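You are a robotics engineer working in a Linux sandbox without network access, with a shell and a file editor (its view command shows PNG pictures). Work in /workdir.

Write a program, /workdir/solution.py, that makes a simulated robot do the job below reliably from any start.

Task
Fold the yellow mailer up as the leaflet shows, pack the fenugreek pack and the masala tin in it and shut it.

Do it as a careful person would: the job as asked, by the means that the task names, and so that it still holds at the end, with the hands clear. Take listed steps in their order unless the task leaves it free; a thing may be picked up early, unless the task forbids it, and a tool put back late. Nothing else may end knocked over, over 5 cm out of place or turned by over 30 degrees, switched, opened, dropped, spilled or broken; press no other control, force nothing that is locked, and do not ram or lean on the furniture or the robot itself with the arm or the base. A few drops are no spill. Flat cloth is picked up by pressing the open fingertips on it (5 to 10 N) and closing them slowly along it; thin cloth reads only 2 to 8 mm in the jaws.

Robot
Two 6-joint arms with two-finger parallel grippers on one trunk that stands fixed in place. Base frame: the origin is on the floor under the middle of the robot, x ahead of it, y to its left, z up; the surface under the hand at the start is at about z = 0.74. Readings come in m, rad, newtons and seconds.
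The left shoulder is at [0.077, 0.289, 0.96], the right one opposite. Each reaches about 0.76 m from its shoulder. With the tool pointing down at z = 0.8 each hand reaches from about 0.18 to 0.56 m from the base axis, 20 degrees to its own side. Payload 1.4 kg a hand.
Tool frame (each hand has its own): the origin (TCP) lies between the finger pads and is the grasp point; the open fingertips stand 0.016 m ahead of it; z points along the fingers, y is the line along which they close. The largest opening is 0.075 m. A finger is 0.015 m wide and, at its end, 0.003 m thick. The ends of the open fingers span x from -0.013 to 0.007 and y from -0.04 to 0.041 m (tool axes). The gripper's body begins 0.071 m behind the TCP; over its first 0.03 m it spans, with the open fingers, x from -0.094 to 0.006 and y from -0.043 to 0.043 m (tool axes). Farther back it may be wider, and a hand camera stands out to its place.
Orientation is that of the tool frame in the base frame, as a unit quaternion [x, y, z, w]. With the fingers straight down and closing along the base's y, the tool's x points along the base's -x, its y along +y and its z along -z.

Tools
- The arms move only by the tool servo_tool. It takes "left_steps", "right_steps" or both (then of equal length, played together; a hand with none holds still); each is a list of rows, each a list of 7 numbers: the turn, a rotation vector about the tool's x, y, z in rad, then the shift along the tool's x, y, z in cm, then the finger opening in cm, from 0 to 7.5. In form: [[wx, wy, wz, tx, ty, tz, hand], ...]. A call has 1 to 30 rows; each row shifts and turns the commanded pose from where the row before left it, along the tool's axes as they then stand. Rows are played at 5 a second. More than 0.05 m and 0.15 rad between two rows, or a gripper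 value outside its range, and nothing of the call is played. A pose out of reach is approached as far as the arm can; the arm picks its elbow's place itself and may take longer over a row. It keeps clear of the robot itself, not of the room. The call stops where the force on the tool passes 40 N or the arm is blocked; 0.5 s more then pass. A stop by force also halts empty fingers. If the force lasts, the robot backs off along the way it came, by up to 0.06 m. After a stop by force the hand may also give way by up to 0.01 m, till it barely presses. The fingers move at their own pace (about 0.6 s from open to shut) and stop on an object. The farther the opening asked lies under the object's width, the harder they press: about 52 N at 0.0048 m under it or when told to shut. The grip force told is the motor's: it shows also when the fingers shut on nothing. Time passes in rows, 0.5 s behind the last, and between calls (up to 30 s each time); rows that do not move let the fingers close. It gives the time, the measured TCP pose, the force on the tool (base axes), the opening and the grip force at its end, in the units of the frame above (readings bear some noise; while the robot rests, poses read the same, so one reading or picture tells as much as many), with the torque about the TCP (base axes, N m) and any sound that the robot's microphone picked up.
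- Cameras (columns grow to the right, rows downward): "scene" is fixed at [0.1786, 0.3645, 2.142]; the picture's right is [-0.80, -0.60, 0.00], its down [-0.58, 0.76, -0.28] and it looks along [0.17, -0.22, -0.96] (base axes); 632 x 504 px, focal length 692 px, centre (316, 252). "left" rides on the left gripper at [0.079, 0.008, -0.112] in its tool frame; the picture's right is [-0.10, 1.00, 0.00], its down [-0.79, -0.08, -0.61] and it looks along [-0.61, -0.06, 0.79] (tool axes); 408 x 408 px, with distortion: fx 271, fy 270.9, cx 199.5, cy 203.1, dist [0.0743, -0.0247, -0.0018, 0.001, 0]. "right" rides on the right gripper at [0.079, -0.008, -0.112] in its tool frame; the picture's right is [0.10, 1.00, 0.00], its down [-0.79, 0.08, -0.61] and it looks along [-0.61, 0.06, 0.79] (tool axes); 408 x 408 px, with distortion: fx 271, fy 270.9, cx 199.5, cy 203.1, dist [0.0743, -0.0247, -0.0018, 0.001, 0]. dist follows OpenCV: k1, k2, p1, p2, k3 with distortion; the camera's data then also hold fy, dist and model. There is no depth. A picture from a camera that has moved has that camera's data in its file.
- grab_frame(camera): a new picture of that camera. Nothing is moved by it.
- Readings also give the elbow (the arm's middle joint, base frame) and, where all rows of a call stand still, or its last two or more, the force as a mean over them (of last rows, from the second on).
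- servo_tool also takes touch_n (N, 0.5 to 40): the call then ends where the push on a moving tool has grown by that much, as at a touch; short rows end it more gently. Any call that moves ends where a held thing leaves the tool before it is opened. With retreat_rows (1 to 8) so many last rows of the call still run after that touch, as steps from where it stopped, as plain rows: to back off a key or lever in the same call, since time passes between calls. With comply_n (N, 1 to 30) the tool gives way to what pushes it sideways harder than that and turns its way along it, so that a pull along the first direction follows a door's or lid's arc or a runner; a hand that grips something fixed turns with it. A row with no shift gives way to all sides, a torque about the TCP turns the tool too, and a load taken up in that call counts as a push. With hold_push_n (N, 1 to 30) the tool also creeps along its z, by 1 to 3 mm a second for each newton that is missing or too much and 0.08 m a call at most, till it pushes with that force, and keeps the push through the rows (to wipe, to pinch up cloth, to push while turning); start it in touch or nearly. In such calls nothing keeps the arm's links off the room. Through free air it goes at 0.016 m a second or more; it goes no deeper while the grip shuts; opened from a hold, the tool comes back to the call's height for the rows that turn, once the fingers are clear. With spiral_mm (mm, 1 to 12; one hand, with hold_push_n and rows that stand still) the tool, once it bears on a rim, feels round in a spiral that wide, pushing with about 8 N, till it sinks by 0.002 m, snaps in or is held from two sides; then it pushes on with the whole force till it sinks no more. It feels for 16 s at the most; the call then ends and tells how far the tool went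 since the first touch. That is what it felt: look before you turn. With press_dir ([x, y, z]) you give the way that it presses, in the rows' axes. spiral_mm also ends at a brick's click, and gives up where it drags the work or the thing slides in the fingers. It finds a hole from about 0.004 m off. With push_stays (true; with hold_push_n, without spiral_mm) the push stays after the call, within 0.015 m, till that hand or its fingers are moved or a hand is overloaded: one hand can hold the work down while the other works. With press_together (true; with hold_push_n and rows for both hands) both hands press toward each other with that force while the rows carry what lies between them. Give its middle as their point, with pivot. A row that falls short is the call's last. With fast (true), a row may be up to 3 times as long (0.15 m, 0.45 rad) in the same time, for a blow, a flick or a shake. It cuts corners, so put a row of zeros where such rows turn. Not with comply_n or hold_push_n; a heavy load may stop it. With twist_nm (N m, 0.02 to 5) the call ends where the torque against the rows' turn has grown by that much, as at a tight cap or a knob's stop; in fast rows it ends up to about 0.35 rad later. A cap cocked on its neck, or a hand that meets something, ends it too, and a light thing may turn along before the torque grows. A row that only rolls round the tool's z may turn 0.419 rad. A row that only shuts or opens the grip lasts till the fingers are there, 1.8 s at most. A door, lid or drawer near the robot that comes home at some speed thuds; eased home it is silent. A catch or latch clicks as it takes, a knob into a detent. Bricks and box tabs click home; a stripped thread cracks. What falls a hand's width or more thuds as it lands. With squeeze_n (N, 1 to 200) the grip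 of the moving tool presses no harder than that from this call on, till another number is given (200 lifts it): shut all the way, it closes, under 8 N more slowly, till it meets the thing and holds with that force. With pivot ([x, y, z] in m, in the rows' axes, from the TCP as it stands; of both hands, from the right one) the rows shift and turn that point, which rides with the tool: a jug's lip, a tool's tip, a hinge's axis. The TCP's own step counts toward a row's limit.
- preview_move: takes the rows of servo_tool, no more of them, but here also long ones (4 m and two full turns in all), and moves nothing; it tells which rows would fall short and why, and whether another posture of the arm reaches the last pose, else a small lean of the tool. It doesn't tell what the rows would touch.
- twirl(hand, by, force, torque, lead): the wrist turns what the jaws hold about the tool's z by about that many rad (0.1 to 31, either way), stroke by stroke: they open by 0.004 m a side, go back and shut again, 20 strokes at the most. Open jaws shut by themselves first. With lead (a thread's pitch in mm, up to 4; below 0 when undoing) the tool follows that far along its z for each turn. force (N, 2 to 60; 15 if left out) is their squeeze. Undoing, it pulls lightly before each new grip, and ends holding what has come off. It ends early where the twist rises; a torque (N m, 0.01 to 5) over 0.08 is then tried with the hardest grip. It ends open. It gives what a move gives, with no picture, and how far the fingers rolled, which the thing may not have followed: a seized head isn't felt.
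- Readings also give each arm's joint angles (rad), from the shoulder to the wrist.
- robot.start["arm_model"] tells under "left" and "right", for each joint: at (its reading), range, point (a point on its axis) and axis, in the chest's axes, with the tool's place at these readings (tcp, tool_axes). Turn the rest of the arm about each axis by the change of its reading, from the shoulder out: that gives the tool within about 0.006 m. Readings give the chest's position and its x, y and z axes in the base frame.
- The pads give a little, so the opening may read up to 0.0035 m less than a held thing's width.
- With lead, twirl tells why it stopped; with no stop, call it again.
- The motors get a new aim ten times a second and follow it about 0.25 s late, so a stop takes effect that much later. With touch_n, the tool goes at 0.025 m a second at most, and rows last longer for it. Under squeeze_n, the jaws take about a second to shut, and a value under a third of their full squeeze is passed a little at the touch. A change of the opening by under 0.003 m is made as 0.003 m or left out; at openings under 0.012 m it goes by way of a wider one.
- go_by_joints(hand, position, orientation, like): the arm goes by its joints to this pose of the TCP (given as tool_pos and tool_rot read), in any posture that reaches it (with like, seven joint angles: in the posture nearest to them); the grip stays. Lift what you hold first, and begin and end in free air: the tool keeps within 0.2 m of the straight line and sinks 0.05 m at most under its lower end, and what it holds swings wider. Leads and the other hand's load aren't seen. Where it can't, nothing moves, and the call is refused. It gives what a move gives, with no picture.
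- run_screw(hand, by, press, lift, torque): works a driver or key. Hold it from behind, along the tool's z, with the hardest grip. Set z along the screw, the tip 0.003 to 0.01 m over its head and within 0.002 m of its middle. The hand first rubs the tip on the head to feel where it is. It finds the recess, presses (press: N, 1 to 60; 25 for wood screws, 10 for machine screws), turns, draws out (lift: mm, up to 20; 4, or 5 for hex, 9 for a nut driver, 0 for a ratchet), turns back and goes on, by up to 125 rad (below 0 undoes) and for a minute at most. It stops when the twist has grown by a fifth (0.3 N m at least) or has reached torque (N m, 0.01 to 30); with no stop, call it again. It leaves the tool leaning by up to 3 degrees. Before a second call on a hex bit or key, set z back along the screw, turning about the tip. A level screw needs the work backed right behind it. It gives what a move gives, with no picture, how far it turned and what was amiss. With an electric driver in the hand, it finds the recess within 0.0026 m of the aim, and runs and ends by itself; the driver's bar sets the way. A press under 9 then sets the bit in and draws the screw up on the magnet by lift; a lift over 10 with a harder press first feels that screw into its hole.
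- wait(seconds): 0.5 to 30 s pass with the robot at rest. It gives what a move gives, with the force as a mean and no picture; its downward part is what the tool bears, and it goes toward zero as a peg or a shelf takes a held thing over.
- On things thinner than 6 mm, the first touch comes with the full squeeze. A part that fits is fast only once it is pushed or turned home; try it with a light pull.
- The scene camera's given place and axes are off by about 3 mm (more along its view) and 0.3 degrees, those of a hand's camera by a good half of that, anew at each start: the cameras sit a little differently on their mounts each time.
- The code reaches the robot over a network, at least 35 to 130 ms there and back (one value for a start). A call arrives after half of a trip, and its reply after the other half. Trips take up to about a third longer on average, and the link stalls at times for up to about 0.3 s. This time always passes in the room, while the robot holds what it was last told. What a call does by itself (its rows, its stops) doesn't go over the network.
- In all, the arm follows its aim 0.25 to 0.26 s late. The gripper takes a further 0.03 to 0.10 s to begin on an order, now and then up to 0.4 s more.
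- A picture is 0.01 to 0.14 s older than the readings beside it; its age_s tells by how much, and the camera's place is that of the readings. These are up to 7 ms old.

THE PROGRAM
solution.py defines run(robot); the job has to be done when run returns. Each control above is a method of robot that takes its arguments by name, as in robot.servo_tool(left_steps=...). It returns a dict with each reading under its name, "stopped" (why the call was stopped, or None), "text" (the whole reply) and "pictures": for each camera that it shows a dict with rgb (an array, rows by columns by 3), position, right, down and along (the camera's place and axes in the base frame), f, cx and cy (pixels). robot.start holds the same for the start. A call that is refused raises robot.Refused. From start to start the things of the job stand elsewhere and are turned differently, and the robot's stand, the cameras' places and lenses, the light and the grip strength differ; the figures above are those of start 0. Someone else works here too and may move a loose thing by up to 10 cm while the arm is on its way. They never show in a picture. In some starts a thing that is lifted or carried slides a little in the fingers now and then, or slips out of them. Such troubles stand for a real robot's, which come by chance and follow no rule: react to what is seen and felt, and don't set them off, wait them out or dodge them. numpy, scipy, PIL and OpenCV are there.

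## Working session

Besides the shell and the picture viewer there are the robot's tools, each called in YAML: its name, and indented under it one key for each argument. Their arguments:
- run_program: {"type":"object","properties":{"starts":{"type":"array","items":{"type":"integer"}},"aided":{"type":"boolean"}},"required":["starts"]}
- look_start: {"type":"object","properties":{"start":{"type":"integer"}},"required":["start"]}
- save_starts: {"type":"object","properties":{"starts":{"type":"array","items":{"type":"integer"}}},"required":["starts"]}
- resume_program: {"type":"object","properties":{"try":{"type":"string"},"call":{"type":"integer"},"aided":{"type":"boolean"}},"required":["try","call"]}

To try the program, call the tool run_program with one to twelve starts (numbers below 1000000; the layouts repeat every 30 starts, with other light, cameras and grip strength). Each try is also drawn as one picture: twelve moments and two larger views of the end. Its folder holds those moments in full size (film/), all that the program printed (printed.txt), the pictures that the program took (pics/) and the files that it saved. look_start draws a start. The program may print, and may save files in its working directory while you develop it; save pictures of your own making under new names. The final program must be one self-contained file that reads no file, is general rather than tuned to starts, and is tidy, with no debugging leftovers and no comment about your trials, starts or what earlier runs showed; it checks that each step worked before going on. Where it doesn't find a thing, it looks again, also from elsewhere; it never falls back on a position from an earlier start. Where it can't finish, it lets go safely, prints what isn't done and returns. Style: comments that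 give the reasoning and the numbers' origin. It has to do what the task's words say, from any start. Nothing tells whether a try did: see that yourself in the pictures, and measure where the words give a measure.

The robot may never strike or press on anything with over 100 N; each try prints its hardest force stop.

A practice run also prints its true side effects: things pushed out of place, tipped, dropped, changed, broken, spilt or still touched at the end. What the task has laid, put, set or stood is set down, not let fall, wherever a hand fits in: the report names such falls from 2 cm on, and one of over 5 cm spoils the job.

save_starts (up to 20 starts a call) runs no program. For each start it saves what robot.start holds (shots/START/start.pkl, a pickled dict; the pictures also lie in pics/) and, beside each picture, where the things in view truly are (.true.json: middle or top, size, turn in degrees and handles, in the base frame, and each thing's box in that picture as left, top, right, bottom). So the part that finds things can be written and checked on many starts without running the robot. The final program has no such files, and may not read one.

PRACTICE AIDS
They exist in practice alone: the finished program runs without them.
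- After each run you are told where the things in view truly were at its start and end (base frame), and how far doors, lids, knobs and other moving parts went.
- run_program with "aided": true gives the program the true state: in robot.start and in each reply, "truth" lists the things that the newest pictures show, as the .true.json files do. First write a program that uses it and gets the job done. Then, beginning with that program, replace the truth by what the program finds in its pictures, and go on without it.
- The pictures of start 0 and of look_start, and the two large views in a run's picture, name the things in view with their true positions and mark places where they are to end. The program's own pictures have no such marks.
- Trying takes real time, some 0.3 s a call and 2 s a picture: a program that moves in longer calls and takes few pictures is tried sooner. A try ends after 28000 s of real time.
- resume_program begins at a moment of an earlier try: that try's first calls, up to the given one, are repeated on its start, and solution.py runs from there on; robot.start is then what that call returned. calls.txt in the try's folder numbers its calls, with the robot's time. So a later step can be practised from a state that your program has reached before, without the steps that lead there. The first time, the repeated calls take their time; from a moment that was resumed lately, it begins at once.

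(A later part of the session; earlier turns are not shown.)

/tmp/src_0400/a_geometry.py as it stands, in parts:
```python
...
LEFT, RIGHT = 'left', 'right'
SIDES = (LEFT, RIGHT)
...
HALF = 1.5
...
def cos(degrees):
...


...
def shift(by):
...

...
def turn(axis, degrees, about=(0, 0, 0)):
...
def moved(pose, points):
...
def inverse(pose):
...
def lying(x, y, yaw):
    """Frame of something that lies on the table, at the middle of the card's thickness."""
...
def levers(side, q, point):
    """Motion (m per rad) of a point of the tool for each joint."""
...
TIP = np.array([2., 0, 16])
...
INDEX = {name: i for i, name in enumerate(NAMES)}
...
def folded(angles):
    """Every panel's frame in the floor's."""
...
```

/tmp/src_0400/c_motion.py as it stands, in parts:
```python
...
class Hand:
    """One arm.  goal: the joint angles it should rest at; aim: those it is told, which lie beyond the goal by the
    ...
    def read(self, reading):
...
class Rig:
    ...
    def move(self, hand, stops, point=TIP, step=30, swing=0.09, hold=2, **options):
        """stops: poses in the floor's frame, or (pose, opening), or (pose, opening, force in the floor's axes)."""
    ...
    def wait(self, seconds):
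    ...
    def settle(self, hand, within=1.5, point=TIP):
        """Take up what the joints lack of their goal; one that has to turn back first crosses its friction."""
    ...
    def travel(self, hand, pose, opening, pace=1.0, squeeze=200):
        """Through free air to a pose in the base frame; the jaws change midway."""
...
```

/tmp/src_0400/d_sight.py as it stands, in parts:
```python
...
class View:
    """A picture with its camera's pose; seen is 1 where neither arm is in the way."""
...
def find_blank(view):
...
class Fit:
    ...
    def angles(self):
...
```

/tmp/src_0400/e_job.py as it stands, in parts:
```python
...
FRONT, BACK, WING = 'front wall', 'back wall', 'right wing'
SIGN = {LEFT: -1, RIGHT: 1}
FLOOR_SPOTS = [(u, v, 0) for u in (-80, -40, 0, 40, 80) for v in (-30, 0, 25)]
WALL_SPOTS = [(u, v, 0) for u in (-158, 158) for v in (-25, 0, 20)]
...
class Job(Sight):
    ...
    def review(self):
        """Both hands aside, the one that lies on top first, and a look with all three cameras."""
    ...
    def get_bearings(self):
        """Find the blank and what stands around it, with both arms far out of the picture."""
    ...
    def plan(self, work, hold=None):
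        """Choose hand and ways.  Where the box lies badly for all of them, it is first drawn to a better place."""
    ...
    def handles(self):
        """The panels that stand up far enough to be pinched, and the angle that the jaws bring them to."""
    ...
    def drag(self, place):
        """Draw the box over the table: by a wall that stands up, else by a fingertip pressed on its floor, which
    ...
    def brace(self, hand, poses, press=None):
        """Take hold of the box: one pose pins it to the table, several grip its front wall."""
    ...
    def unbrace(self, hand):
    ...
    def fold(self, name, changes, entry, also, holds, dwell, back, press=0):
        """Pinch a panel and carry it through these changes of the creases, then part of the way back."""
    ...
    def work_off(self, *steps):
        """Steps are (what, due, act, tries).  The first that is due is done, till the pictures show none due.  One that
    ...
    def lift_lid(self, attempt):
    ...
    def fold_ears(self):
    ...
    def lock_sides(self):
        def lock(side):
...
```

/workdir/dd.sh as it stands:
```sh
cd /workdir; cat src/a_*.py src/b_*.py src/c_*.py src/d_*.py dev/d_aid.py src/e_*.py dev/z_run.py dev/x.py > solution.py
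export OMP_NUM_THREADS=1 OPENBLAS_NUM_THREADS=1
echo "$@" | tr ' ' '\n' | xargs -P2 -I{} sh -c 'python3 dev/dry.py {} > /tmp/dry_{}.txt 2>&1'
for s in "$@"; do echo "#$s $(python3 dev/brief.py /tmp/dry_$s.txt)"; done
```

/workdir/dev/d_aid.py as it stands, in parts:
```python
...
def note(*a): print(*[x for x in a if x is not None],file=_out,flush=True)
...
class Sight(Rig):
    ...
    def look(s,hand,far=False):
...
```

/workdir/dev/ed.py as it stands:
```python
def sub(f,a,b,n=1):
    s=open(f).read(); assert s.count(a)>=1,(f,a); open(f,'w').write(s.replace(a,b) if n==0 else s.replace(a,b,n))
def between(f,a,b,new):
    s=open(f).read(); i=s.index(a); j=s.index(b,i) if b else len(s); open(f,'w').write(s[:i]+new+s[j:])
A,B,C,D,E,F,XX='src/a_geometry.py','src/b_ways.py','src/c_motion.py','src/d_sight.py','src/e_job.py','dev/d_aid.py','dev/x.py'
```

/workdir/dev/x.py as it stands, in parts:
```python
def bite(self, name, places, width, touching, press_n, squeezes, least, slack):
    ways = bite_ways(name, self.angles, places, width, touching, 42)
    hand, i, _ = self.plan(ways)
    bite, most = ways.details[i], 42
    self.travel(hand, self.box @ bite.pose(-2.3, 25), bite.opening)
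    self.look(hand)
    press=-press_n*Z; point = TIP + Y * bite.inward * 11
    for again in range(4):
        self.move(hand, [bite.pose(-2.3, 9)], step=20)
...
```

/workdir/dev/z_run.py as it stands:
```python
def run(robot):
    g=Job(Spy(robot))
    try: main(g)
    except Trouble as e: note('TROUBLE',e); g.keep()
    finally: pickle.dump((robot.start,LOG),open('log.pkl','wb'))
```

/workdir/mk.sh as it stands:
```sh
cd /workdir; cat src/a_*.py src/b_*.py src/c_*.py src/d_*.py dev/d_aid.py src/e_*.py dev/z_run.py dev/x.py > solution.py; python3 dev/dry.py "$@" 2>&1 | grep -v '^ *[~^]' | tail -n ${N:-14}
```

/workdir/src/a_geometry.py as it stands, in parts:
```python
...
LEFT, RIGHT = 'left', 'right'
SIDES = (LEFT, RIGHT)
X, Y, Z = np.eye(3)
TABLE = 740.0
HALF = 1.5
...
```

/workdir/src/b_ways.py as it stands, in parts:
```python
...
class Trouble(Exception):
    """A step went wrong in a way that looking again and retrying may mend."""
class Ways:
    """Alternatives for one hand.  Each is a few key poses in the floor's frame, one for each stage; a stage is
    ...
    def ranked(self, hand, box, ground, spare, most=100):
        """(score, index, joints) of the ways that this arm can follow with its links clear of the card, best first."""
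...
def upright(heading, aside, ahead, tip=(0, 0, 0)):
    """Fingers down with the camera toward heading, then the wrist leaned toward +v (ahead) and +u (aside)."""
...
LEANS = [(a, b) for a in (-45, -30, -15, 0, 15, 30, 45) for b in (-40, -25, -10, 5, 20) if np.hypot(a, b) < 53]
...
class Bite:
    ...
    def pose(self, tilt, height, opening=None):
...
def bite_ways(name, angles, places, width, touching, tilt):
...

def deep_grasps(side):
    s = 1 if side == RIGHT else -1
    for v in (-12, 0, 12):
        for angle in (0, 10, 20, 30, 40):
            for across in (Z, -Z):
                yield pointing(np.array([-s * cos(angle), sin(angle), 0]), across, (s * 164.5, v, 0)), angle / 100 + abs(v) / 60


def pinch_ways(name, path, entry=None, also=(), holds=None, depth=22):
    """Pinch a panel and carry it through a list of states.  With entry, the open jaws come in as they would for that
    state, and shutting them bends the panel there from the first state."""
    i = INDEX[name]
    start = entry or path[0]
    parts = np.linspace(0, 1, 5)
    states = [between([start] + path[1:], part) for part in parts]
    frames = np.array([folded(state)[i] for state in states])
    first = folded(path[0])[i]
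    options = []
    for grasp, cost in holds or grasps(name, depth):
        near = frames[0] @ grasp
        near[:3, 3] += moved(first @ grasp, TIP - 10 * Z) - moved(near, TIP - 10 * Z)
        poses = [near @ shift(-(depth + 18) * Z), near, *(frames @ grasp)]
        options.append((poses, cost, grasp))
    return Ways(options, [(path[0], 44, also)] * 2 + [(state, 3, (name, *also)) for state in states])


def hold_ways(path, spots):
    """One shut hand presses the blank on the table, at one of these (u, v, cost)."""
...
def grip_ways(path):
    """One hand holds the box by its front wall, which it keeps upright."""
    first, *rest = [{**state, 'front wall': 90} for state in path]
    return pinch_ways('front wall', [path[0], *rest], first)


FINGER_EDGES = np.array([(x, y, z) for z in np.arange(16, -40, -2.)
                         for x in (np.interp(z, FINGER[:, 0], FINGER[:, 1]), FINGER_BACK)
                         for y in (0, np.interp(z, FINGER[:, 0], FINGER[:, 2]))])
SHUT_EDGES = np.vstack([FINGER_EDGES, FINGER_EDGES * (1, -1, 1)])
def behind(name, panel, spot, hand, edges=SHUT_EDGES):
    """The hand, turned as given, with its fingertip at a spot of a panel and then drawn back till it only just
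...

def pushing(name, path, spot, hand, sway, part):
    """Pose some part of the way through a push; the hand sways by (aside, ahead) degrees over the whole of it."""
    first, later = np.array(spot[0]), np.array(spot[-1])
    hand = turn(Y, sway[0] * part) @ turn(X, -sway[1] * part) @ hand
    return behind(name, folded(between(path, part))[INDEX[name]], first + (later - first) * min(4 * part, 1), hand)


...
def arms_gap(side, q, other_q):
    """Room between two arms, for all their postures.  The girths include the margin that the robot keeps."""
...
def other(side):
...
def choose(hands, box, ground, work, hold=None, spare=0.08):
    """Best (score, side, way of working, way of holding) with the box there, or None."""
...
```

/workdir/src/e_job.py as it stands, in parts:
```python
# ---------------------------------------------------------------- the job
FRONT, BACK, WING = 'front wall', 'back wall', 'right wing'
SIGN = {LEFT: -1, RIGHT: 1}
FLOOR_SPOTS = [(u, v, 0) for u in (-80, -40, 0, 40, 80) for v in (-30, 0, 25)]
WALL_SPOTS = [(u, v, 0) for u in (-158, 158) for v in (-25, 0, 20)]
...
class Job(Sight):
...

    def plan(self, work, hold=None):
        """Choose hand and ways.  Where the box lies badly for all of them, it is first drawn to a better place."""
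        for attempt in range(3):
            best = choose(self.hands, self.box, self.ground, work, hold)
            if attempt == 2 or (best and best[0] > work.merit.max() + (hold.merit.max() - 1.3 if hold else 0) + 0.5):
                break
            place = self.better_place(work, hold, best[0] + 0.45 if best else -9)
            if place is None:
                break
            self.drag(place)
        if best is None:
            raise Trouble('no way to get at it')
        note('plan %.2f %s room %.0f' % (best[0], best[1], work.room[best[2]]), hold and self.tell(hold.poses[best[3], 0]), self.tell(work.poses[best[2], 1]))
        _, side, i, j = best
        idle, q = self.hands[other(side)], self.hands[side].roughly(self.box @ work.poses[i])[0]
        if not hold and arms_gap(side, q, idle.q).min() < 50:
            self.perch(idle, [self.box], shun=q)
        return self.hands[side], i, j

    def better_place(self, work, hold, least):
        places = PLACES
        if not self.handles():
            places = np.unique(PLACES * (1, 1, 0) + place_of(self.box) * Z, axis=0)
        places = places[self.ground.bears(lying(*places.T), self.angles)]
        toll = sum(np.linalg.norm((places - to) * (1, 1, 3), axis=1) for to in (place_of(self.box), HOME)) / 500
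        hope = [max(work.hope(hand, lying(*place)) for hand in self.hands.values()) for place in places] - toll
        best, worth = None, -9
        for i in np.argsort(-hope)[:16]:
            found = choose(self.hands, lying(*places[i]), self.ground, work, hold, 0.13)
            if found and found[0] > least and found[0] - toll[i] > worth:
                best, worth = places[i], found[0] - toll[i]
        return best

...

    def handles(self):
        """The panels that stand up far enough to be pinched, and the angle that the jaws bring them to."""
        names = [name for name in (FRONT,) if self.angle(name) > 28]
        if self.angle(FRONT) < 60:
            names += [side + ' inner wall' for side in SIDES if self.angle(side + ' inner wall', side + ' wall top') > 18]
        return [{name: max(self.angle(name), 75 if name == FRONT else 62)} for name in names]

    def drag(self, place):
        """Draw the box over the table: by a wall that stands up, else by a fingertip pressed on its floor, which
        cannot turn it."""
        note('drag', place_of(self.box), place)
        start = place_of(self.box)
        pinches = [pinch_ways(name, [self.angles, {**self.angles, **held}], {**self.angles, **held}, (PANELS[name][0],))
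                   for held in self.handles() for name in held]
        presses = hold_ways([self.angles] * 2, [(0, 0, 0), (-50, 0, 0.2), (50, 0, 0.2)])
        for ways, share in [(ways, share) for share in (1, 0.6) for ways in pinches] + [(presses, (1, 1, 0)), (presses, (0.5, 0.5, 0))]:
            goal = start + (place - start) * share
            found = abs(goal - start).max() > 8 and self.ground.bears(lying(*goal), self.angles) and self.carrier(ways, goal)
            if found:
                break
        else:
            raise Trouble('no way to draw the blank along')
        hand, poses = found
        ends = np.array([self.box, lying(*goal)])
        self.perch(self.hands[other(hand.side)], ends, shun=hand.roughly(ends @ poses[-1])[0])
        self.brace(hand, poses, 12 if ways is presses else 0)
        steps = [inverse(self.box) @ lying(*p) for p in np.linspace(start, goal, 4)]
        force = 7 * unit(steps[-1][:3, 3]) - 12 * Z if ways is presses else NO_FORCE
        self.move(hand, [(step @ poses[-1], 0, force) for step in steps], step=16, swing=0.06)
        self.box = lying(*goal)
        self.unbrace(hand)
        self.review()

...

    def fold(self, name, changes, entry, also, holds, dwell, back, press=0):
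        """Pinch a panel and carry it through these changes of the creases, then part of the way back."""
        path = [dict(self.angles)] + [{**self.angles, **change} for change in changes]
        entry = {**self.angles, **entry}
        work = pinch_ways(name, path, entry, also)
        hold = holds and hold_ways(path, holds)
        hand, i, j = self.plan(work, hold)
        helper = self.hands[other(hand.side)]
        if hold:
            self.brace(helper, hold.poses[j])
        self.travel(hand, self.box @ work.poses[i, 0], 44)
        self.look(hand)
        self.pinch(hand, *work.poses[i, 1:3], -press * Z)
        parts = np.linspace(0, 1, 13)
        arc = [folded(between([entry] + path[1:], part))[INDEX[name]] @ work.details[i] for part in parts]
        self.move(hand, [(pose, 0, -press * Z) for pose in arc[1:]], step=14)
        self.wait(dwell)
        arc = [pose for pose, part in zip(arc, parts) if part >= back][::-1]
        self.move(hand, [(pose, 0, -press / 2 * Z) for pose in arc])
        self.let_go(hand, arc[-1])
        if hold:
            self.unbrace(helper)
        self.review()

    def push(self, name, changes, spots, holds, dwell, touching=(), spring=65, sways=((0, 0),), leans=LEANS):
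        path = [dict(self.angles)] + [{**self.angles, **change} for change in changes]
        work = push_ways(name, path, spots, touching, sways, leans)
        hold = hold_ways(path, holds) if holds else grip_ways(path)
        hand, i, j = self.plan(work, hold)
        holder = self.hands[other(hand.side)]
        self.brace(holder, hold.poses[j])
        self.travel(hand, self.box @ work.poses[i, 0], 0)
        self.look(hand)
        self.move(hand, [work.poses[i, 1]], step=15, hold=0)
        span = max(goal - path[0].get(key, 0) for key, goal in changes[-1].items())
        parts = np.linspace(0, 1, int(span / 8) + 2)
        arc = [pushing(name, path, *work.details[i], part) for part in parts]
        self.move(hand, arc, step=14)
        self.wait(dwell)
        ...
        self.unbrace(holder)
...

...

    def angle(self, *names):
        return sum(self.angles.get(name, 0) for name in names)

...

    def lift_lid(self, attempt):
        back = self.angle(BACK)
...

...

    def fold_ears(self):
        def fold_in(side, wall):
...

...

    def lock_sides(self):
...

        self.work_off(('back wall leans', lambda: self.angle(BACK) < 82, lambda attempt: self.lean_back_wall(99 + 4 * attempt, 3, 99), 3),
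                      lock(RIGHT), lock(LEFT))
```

```bash
cd /workdir; cat > /tmp/p.py <<'EOF'
exec(open('/workdir/dev/ed.py').read())
between(B,'def deep_grasps(','def pinch_ways(','')
sub(B,"{**state, 'front wall': 90} for state in path]","{**state, 'front wall': 87} for state in path]")
between(B,'def pushing(','CORE = ','''def pushing(path, spot, hand, sway, part):
    """Pose some part of the way through a push; the hand sways by (aside, ahead) degrees over the whole of it."""
    name, first, later = spot[0], np.array(spot[1]), np.array(spot[-1])
    hand = turn(Y, sway[0] * part) @ turn(X, -sway[1] * part) @ hand
    return behind(name, folded(between(path, part))[INDEX[name]], first + (later - first) * min(4 * part, 1), hand)


def push_ways(path, spots, touching=(), sways=((0, 0),), leans=LEANS):
    """Shut fingers push the card through a list of states.  spots: a panel and the (u, v) where they bear at first,
    and later."""
    parts = np.linspace(0, 1, 7)
    states = [between(path, part) for part in parts]
    hands = np.array([upright(heading, *lean) for heading in range(0, 360, 30) for lean in leans])
    options = []
    for spot in spots:
        panels = np.array([folded(state)[INDEX[spot[0]]] for state in states])
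        for sway in sways:
            poses = np.stack([pushing(path, spot, hands, sway, part) for part in parts], 1)
            # Fingers that have to move along their own length towards the wrist would only slide off the edge.
            slip = -(poses[..., :3, 2] * panels[:, :3, 2]).sum(-1).min(1)
            # Where the shaft bears on the panel's edge instead of the tip on its face, the push has other levers.
            aloof = -moved(inverse(panels) @ poses, TIP)[:, :3, 2].min(1)
            cost = (1 + poses[..., 2, 2].mean(1)) / 2 + np.maximum(slip - 0.3, 0) + np.maximum(aloof - 8, 0) / 12
            clear = shift(-10 * panels[0, :3, 2]) @ poses[:, :1]
            poses = np.concatenate([clear @ shift(-45 * Z), clear, poses], 1)
            good = (slip < 0.9) & (moved(poses, TIP)[..., 2].min(1) > 2)
            options += [(poses[i], cost[i] + np.hypot(*sway) / 300, (spot, hands[i], sway)) for i in np.flatnonzero(good)]
    names = {spot[0] for spot in spots}
    return Ways(options, [(path[0], 0, ()), (path[0], 0, names)] + [(state, 0, (*names, *touching)) for state in states])


class Roll:
    """The inner fingertip takes a side wall from the table up, over the top and down inside the box.  Pushed at its
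    far end, the card gives at one crease after the other, from the floor outward, each time where the lever is
    longest.  On the way the jaws open, so that the outer finger backs the wall, and at the end they squeeze it."""
    # Outer wall, wall top and inner wall (degrees); the fingertip's distance from the inner wall's crease; the hand's
    # lean; the outer finger's distance from the upright wall.
    KEYS = np.array([(7, 0, 0, 51, 48, 0), (35, 3, 3, 48, 48, 0), (65, 3, 3, 48, 48, 0), (92, 5, 5, 48, 42, 0),
                     (91, 45, 10, 48, 34, 8), (90, 90, 10, 48, 18, 9), (90, 97, 40, 46, 4, 4), (90, 95, 66, 44, 2, 1),
                     (90, 90, 90, 42, 0, 0)], float)

    def __init__(self, side, angles, along, heading, ahead):
        self.side, self.angles, self.heading, self.ahead = side, angles, heading, ahead
        self.names = [side + part for part in (' outer wall', ' wall top', ' inner wall')]
        now = [angles.get(name, 0) for name in self.names]
        self.flat = now[0] < 12
        self.keys = np.c_[self.KEYS, [-28] + [along] * (len(self.KEYS) - 1)]
        if not self.flat:
            # Creases that were bent before keep what they have, and the fingertip starts a little behind the card.
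            self.keys[:, :3] = np.maximum(self.keys[:, :3], np.minimum(now, 90))
            self.keys[0, 0], self.keys[0, 3], self.keys[0, 6] = now[0] - 5, 48, along

    def at(self, step):
        """Pose, opening and state at a key, or between two."""
        *angles, reach, lean, spare, along = (np.interp(step, range(len(self.keys)), column) for column in self.keys.T)
        state, name, sign = {**self.angles, **dict(zip(self.names, angles))}, self.names[2], SIGN[self.side]
        panel, spot = folded(state)[INDEX[name]], (sign * (173 + reach), along)
        hand = upright(self.heading, sign * lean, self.ahead)
        opening = np.clip((104.7 + spare - sign * moved(panel, (*spot, -HALF))[0]) / cos(lean), 0, 72)
        inner = np.array([1, -np.sign(hand[0, 1] * sign), 1])
        gap = Y * inner * opening / 2
        edges = FINGER_EDGES * inner + gap if opening else SHUT_EDGES
        return behind(name, panel, spot, hand @ shift(-gap), edges), opening, state


def roll_ways(side, angles):
    options, touching = [], [side + part for part in (' inner wall', ' wall top', ' outer wall', ' front ear', ' back ear')]
    for along in (-24, -12, 0, 12, 24):
        for heading in (90, -90):
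            for ahead in (-35, -25, -15, -5, 5):
                roll = Roll(side, angles, along, heading, ahead)
                keys = [roll.at(i) for i in range(len(roll.keys))]
                outset = shift((22 * SIGN[side], 0, 0) * np.array(roll.flat)) @ keys[0][0] @ shift(-35 * Z)
                options.append(([outset] + [key[0] for key in keys], abs(along) / 60 + abs(ahead) / 100, roll))
    return Ways(options, [(angles, keys[0][1], touching)] + [(state, opening, touching) for _, opening, state in keys])


''')
sub(A,"SIDES = (LEFT, RIGHT)\n","SIDES = (LEFT, RIGHT)\nSIGN = {LEFT: -1, RIGHT: 1}\n")
sub(E,"FRONT, BACK, WING = 'front wall', 'back wall', 'right wing'\nSIGN = {LEFT: -1, RIGHT: 1}\n","FRONT, BACK = 'front wall', 'back wall'\nWINGS = ('left wing', 'right wing')\nSIDEWAYS = [(s * a, b) for s in (-1, 1) for a in (35, 45, 55, 65, 75) for b in (-20, -10, 0, 10, 20, 30)]\n")
between(E,'    def handles(self):','    def drag(','')
sub(E,"if not self.handles():","if self.angle(FRONT) < 28:")
between(E,"        pinches = [pinch_ways(name","        presses = ","""        held = {**self.angles, FRONT: max(self.angle(FRONT), 75)}
        pinches = [pinch_ways(FRONT, [self.angles, held], held)] if self.angle(FRONT) >= 28 else []
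""")
between(E,'    def bite(self','    def fold(','''    def bite(self, name, places, width, touching, attempt):
        ways = bite_ways(name, self.angles, places, width, touching, 42)
        hand, i, _ = self.plan(ways)
        bite, most = ways.details[i], 42
        for tilt in (50, 58):
            ways = bite_ways(name, self.angles, places, width, touching, tilt)
            found = ways.ranked(hand, self.box, self.ground, 0.08)
            if found and arms_gap(hand.side, found[0][2], self.hands[other(hand.side)].q).min() > 30:
                bite, most = ways.details[found[0][1]], tilt
        first, span = bite.first, bite.span
        self.travel(hand, self.box @ bite.pose(first, 28), bite.opening)
        self.look(hand)
        self.move(hand, [bite.pose(first, 9)], step=20)
        self.settle(hand)
        inner = TIP + Y * bite.inward * span / 2
        point = (inner + TIP) / 2 if first < 0 else inner
        press, squeeze = BITES[attempt % len(BITES)]
        down = bite.pose(first, 2.5)
        self.move(hand, [down, (down, None, -3 * Z)], point, hold=1)
        self.move(hand, [(bite.pose(first, 4), None, -press * part * Z) for part in (0.5, 1)], point, hold=0)
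        self.move(hand, [(bite.pose(first, 4), span - 4, -press * Z)], point, squeeze_n=squeeze)
        note(' tilt', most, 'engaged %.1f' % hand.width, (press, squeeze))
        stops = [(bite.pose(first + more, 4, span), span - less, -press * Z) for more, less in ((2, 4), (4, 7), (6, 7), (9, 11), (14, 16))]
        self.move(hand, stops + [(bite.pose(most, 3.5, span), None, -press * Z)], inner, swing=0.045, hold=0, squeeze_n=squeeze)
        self.move(hand, [(bite.pose(most, 4, span), hand.width + 7, -5 * Z)], inner, hold=3)
        self.move(hand, [bite.pose(most, 4, span), bite.pose(most - 5, 6, span) @ shift(-14 * Z), bite.pose(0.6 * most, 40, span), bite.pose(10, 75)], inner)
        self.review()

''')
sub(E,"HOME = ","BITES = [(22, 14), (24, 17), (20, 12), (25, 15)]\nHOME = ")
between(E,'    def push(self','    def angle(','''    def shove(self, hand, work, i, path, dwell, spring):
        """Push the card along a path, let the crease set, and follow it back as far as it springs."""
        self.travel(hand, self.box @ work.poses[i, 0], 0)
        self.look(hand)
        self.move(hand, [work.poses[i, 1]], step=15, hold=0)
        span = max(goal - path[0].get(name, 0) for name, goal in path[-1].items())
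        parts = np.linspace(0, 1, int(span / 8) + 2)
        arc = [pushing(path, *work.details[i], part) for part in parts]
        self.move(hand, arc, step=14)
        self.wait(dwell)
        back = [pose for pose, part in zip(arc, parts) if (1 - part) * span < spring + 15][::-1]
        self.move(hand, back + [back[-1] @ shift(-45 * Z)], hold=0)

    def push(self, changes, spots, holds, dwell, touching=(), spring=65, sways=((0, 0),), leans=LEANS):
        path = [dict(self.angles)] + [{**self.angles, **change} for change in changes]
        work = push_ways(path, spots, touching, sways, leans)
        hold = hold_ways(path, holds) if holds else grip_ways(path)
        hand, i, j = self.plan(work, hold)
        holder = self.hands[other(hand.side)]
        self.brace(holder, hold.poses[j])
        self.shove(hand, work, i, path, dwell, spring)
        self.unbrace(holder)
        self.review()

    def ear(self, side, wall):
        s, name, up = SIGN[side], f'{side} {wall.split()[0]} ear', self.angles[wall]
        start = self.angles.get(name, 0)
        changes = [{name: start + (142 - start) * part, wall: up + give} for part, give in ((.25, 4), (.5, 1), (.75, -4), (1, -8))]
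        if wall == FRONT:
            spots, sways = [(name, (s * 143, -84), (s * 138, -84))], [(0, 0), (-25 * s, 0)]
        else:
            spots, sways = [(name, (s * 147, 98), (s * 143, 98))], [(-30 * s, -25), (-50 * s, -20)]
        self.push(changes, spots, FLOOR_SPOTS + [(-s * 125, v, 0.5) for v in (-20, 10)], 8, (), 60, sways)

    def beside(self, hand, ways):
        """The best way for a hand while the other one stays where it is."""
        for _, i, q in ways.ranked(hand, self.box, self.ground, 0.08):
            if arms_gap(hand.side, q, self.hands[other(hand.side)].q).min() > 15:
                return i
        raise Trouble('no way past the other arm')

    def roll(self, side):
        work = roll_ways(side, {**self.angles, FRONT: 87, BACK: 84})
        hold = grip_ways([self.angles] + [stage[0] for stage in work.stages[2:]])
        hand, i, j = self.plan(work, hold)
        holder, roll = self.hands[other(hand.side)], work.details[i]
        self.brace(holder, hold.poses[j])
        self.angles[FRONT] = 87
        if self.angle(BACK) < 84:
            path = [dict(self.angles), {**self.angles, BACK: 103}]
            nudges = push_ways(path, LID_SPOTS, (BACK, 'lid'), leans=SIDEWAYS)
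            self.shove(hand, nudges, self.beside(hand, nudges), path, 5, 20)
            self.angles[BACK] = 85
        self.travel(hand, self.box @ work.poses[i, 0], roll.at(0)[1])
        self.look(hand)
        if roll.flat:
            grip = hold.poses[j, 2]
            self.move(holder, [shift(30 * Z) @ grip], step=8, hold=0)
            self.move(hand, [work.poses[i, 0] @ shift(35 * Z)], step=15, hold=1)
            self.settle(hand)
            self.move(hand, [work.poses[i, 1]], step=10)
            self.move(holder, [grip, (grip, None, -10 * Z)], step=6, hold=0)
        last = len(roll.keys) - 1
        self.fine = 2
        self.move(hand, [roll.at(step)[:2] for step in np.arange(0, last - 1, 0.25)], step=12, hold=0, squeeze_n=200)
        self.move(hand, [roll.at(step)[:2] for step in np.linspace(last - 1, last, 5)], hold=0, squeeze_n=30)
        self.fine = 0
        end = roll.at(last)[0]
        self.move(hand, [(end, 0)], hold=8, squeeze_n=30)
        self.move(hand, [(end, hand.width + 20)] * 4 + [end @ shift(-70 * Z)], hold=0, squeeze_n=200)
        self.unbrace(holder)
        self.review()

''')
sub(E,"BITES = ","""LID_SPOTS = [(side + ' wing', (s * 138, 200), (s * 130, 200)) for side, s in SIGN.items()] + [('flap', (u, 265)) for u in (-78, 78)]
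BITES = """)
between(E,'    def lift_lid(','    def fold_ears(','''    def lift_lid(self, to, dwell):
        self.push([{BACK: to}], LID_SPOTS, WALL_SPOTS + FLOOR_SPOTS * (to < 110), dwell, (BACK, 'lid'), 0.45 * to,
                  [(0, 0), (0, -20), (0, -40)], SIDEWAYS)

    def raise_walls(self):
        angle = self.angle
        self.work_off(
            ('back wall not lifted', lambda: angle(BACK) < 15,
             lambda attempt: self.bite(BACK, (-113, 113), 59.5, (BACK, 'lid', 'left back ear', 'right back ear', *WINGS), attempt), 10),
            ('front wall not lifted', lambda: angle(FRONT) < 29,
             lambda attempt: self.bite(FRONT, (-60, -35, 35, 60), 63, (FRONT,), attempt), 10),
            ('front wall not up', lambda: 29 <= angle(FRONT) < 74, lambda attempt: self.fold(
                FRONT, [{FRONT: 138 + 3 * attempt}], {FRONT: max(80, angle(FRONT))}, (), None, 12, 0.1, 8), 3),
            ('lid not lifted', lambda: 15 <= angle(BACK) < 38 and angle(FRONT) < 74, lambda _: self.lift_lid(100, 1), 3))
        self.work_off(('back wall not up', lambda: angle(BACK) < 80, lambda attempt: self.lift_lid(153 + 3 * attempt, 12), 4))

''')
between(E,"        self.work_off(('back wall leans'",None,"        self.work_off(lock(RIGHT), lock(LEFT))\n")
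EOF
python3 /tmp/p.py
cat > dev/x_main.py <<'EOF'
DRY={'back wall not lifted':{BACK:22},'front wall not lifted':{FRONT:33},'front wall not up':{FRONT:84},'lid not lifted':{BACK:48},
 'back wall not up':{BACK:86},'left front ear not in':{'left front ear':82,FRONT:70},'right front ear not in':{'right front ear':82},
 'left back ear not in':{'left back ear':82,BACK:70},'right back ear not in':{'right back ear':82,BACK:65},
 'right wall not locked':{'right outer wall':90,'right wall top':90,'right inner wall':90,'right front ear':90,'right back ear':90},
 'left wall not locked':{'left outer wall':90,'left wall top':90,'left inner wall':90,'left front ear':90,'left back ear':90}}
def attempt(g,what,act,i):
    g.loud='locked' in what
    act(i)
    if getattr(g,'dry',0): g.angles.update(DRY[what]); g.robot.ang.update(g.angles)
Job.attempt=attempt
def main(g):
    g.loud=False
    g.get_bearings()
    if getattr(g,'dry',0): g.box=lying(*find_blank(View(g.robot.start['pictures']['scene'],[Hand(h,g.robot.start) for h in SIDES]))[1])
    g.raise_walls(); g.fold_ears(); g.lock_sides()
EOF
cp dev/x_main.py dev/x.py; N=60 sh mk.sh 0; cat dev/brief.py; nproc
```

```text
-- back wall not lifted 0
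plan 2.00 left room 44 [-113 84 14 h176 l-12,-19]
 tilt 42 engaged 66.5 (22, 14)
-- front wall not lifted 0
plan 2.00 left room 44 [-35 -87 14 h-176 l-12,19]
 tilt 58 engaged 66.5 (22, 14)
-- front wall not up 0
plan 1.58 left room 8 [26 -104 20 h174 l-30,-9]
-- back wall not up 0
drag [400. 164. -64.] [ 380.  200. -125.]
plan 0.94 right room 15 [-158 0 2 h-52 l-27,-25] [78 258 57 h-65 l45,30]
-- left front ear not in 0
drag [ 380.  200. -125.] [ 360.  160. -115.]
plan 1.63 left room 14 [80 -30 2 h0 l-0,5] [-143 -83 20 h-32 l-29,-10]
-- left back ear not in 0
plan 0.25 left room 8 [80 0 1 h0 l15,-10] [-147 89 35 h-52 l-40,-25]
-- right front ear not in 0
drag [ 360.  160. -115.] [440. 160. -95.]
plan 1.66 right room 17 [-40 -30 2 h-90 l-0,-10] [143 -86 15 h36 l44,-10]
-- right back ear not in 0
plan 0.76 right room 9 [-80 -30 2 h-62 l15,-10] [147 95 27 h-118 l44,-10]
-- right wall not locked 0
plan 1.11 right room 5 [-86 -81 75 h178 l-30,-3] [225 -28 0 h-109 l42,-25]
-- left wall not locked 0
plan 1.03 left room 5 [74 -65 76 h3 l45,-2] [-225 -28 0 h-71 l-42,-25]
dry ok 502 s sim, 42 s cpu
import sys,re
o=[]
for l in open(sys.argv[1]):
    l=l.strip()
    if l.startswith('--'): w=l.split()[1:]; o.append(''.join(x[0] for x in w[:-1] if x!='not').upper()+(w[-1] if w[-1]!='0' else ''))
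    elif l.startswith('drag'): o.append('>'+','.join(re.findall(r'-?\d+',l.split('] [')[1])))
    elif l.startswith('plan'): o.append('(%s%s)'%(l.split()[2][0],l.split()[1][:-1]))
    elif l.startswith(('tilt','route','File','^','~')): pass
    else: o.append(l[:110]+';')
print(re.sub(r'( \S+ TROUBLE no way to get at it;){3,}',' NOWAY...',' '.join(o)).replace(' (','('))
2
```

```bash
cd /workdir; cat > /tmp/p.py <<'EOF'
exec(open('/workdir/dev/ed.py').read())
between(E,"        ways = bite_ways(name, self.angles, places, width, touching, 42)","        first, span = bite.first","""        tilts = {tilt: bite_ways(name, self.angles, places, width, touching, tilt) for tilt in (58, 50, 42)}
        self.plan(tilts[42])
        most = next((tilt for tilt in (58, 50) if (choose(self.hands, self.box, self.ground, tilts[tilt]) or [-9])[0] > 0.9), 42)
        hand, i, _ = self.plan(tilts[most], drags=0)
        bite = tilts[most].details[i]
""")
sub(E,"def plan(self, work, hold=None):","def plan(self, work, hold=None, drags=2):")
sub(E,"for attempt in range(3):\n            best","for attempt in range(drags + 1):\n            best")
sub(E,"if attempt == 2 or (best","if attempt == drags or (best")
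sub(B,"(7, 0, 0, 51, 48, 0)","(8, 0, 0, 52, 48, 0)")
sub(E,"shift(30 * Z) @ grip","shift(34 * Z) @ grip")
EOF
python3 /tmp/p.py; time sh dd.sh 13 10 19 17 5 29
```

```text
#13 BWL(l2.0)(l1.2) FWL >340,360,-92(l1.0)(l1.0) FWU >380,280,-135 TROUBLE no way to draw the blank along; LL >340,280,-105 TROUBLE no way to draw the blank along; FWU1 >380,280,-135 TROUBLE no way to draw the blank along; FWU2 >380,320,-135 TROUBLE no way to draw the blank along; LL1 >340,280,-105 TROUBLE no way to draw the blank along; LL2 >340,280,-105 TROUBLE no way to draw the blank along; TROUBLE front wall not up 131 s sim, 47 s cpu;
#10 BWL(l2.0)(l2.0) FWL >420,160,-64(l1.8)(l1.3) FWU(l1.5) BWU >400,200,-125(r0.8) LFEI >400,160,-115(l1.6) LBEI >380,120,-105(l0.6) RFEI >420,160,-95(r1.6) RBEI >400,240,-105(r0.7) RWL >400,240,-85(r1.1) LWL(l1.0) dry ok 513 s sim, 62 s cpu;
#19 BWL(l2.0)(r1.8) FWL >360,120,-92(l1.7)(l1.1) FWU >400,80,-135(r1.3) BWU >380,160,-125(r1.0) LFEI(l1.3) LBEI >360,120,-105(l0.7) RFEI >400,120,-85(r1.7) RBEI(r0.7) RWL(r1.4) LWL(l1.0) dry ok 507 s sim, 44 s cpu;
#17 BWL(l1.8)(l1.1) FWL(l2.0)(l2.0) FWU(l1.6) BWU >440,240,-105(r0.3) LFEI(l0.8) LBEI >400,200,-85(l0.0) RFEI >440,240,-85(r1.3) RBEI(r0.3) NOWAY... TROUBLE right wall not locked 390 s sim, 47 s cpu;
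#5 BWL(l2.0)(l2.0) FWL(r1.6)(r1.1) FWU >420,120,-125(r1.6) BWU(r0.7) LFEI(l1.5) LBEI >360,120,-105(l0.7) RFEI >400,120,-85(r1.7) RBEI(r0.7) RWL(r1.3) LWL(l1.0) dry ok 468 s sim, 40 s cpu;
#29 BWL(l2.0)(l1.6) FWL >340,280,-88(l0.9)(l0.9) FWU >360,320,-135 >360,320,-135 TROUBLE no way to draw the blank along; LL >320,280,-105 >320,280,-105 TROUBLE no way to draw the blank along; FWU1 >360,200,-65 >360,200,-65 TROUBLE no way to draw the blank along; FWU2 >340,120,-55 TROUBLE no way to draw the blank along; LL1 >320,280,-105 >320,280,-105 TROUBLE no way to draw the blank along; LL2 >320,280,-105 TROUBLE no way to draw the blank along; TROUBLE front wall not up 204 s sim, 68 s cpu;
real	2m58.452s
user	4m58.496s
sys	0m8.740s
```

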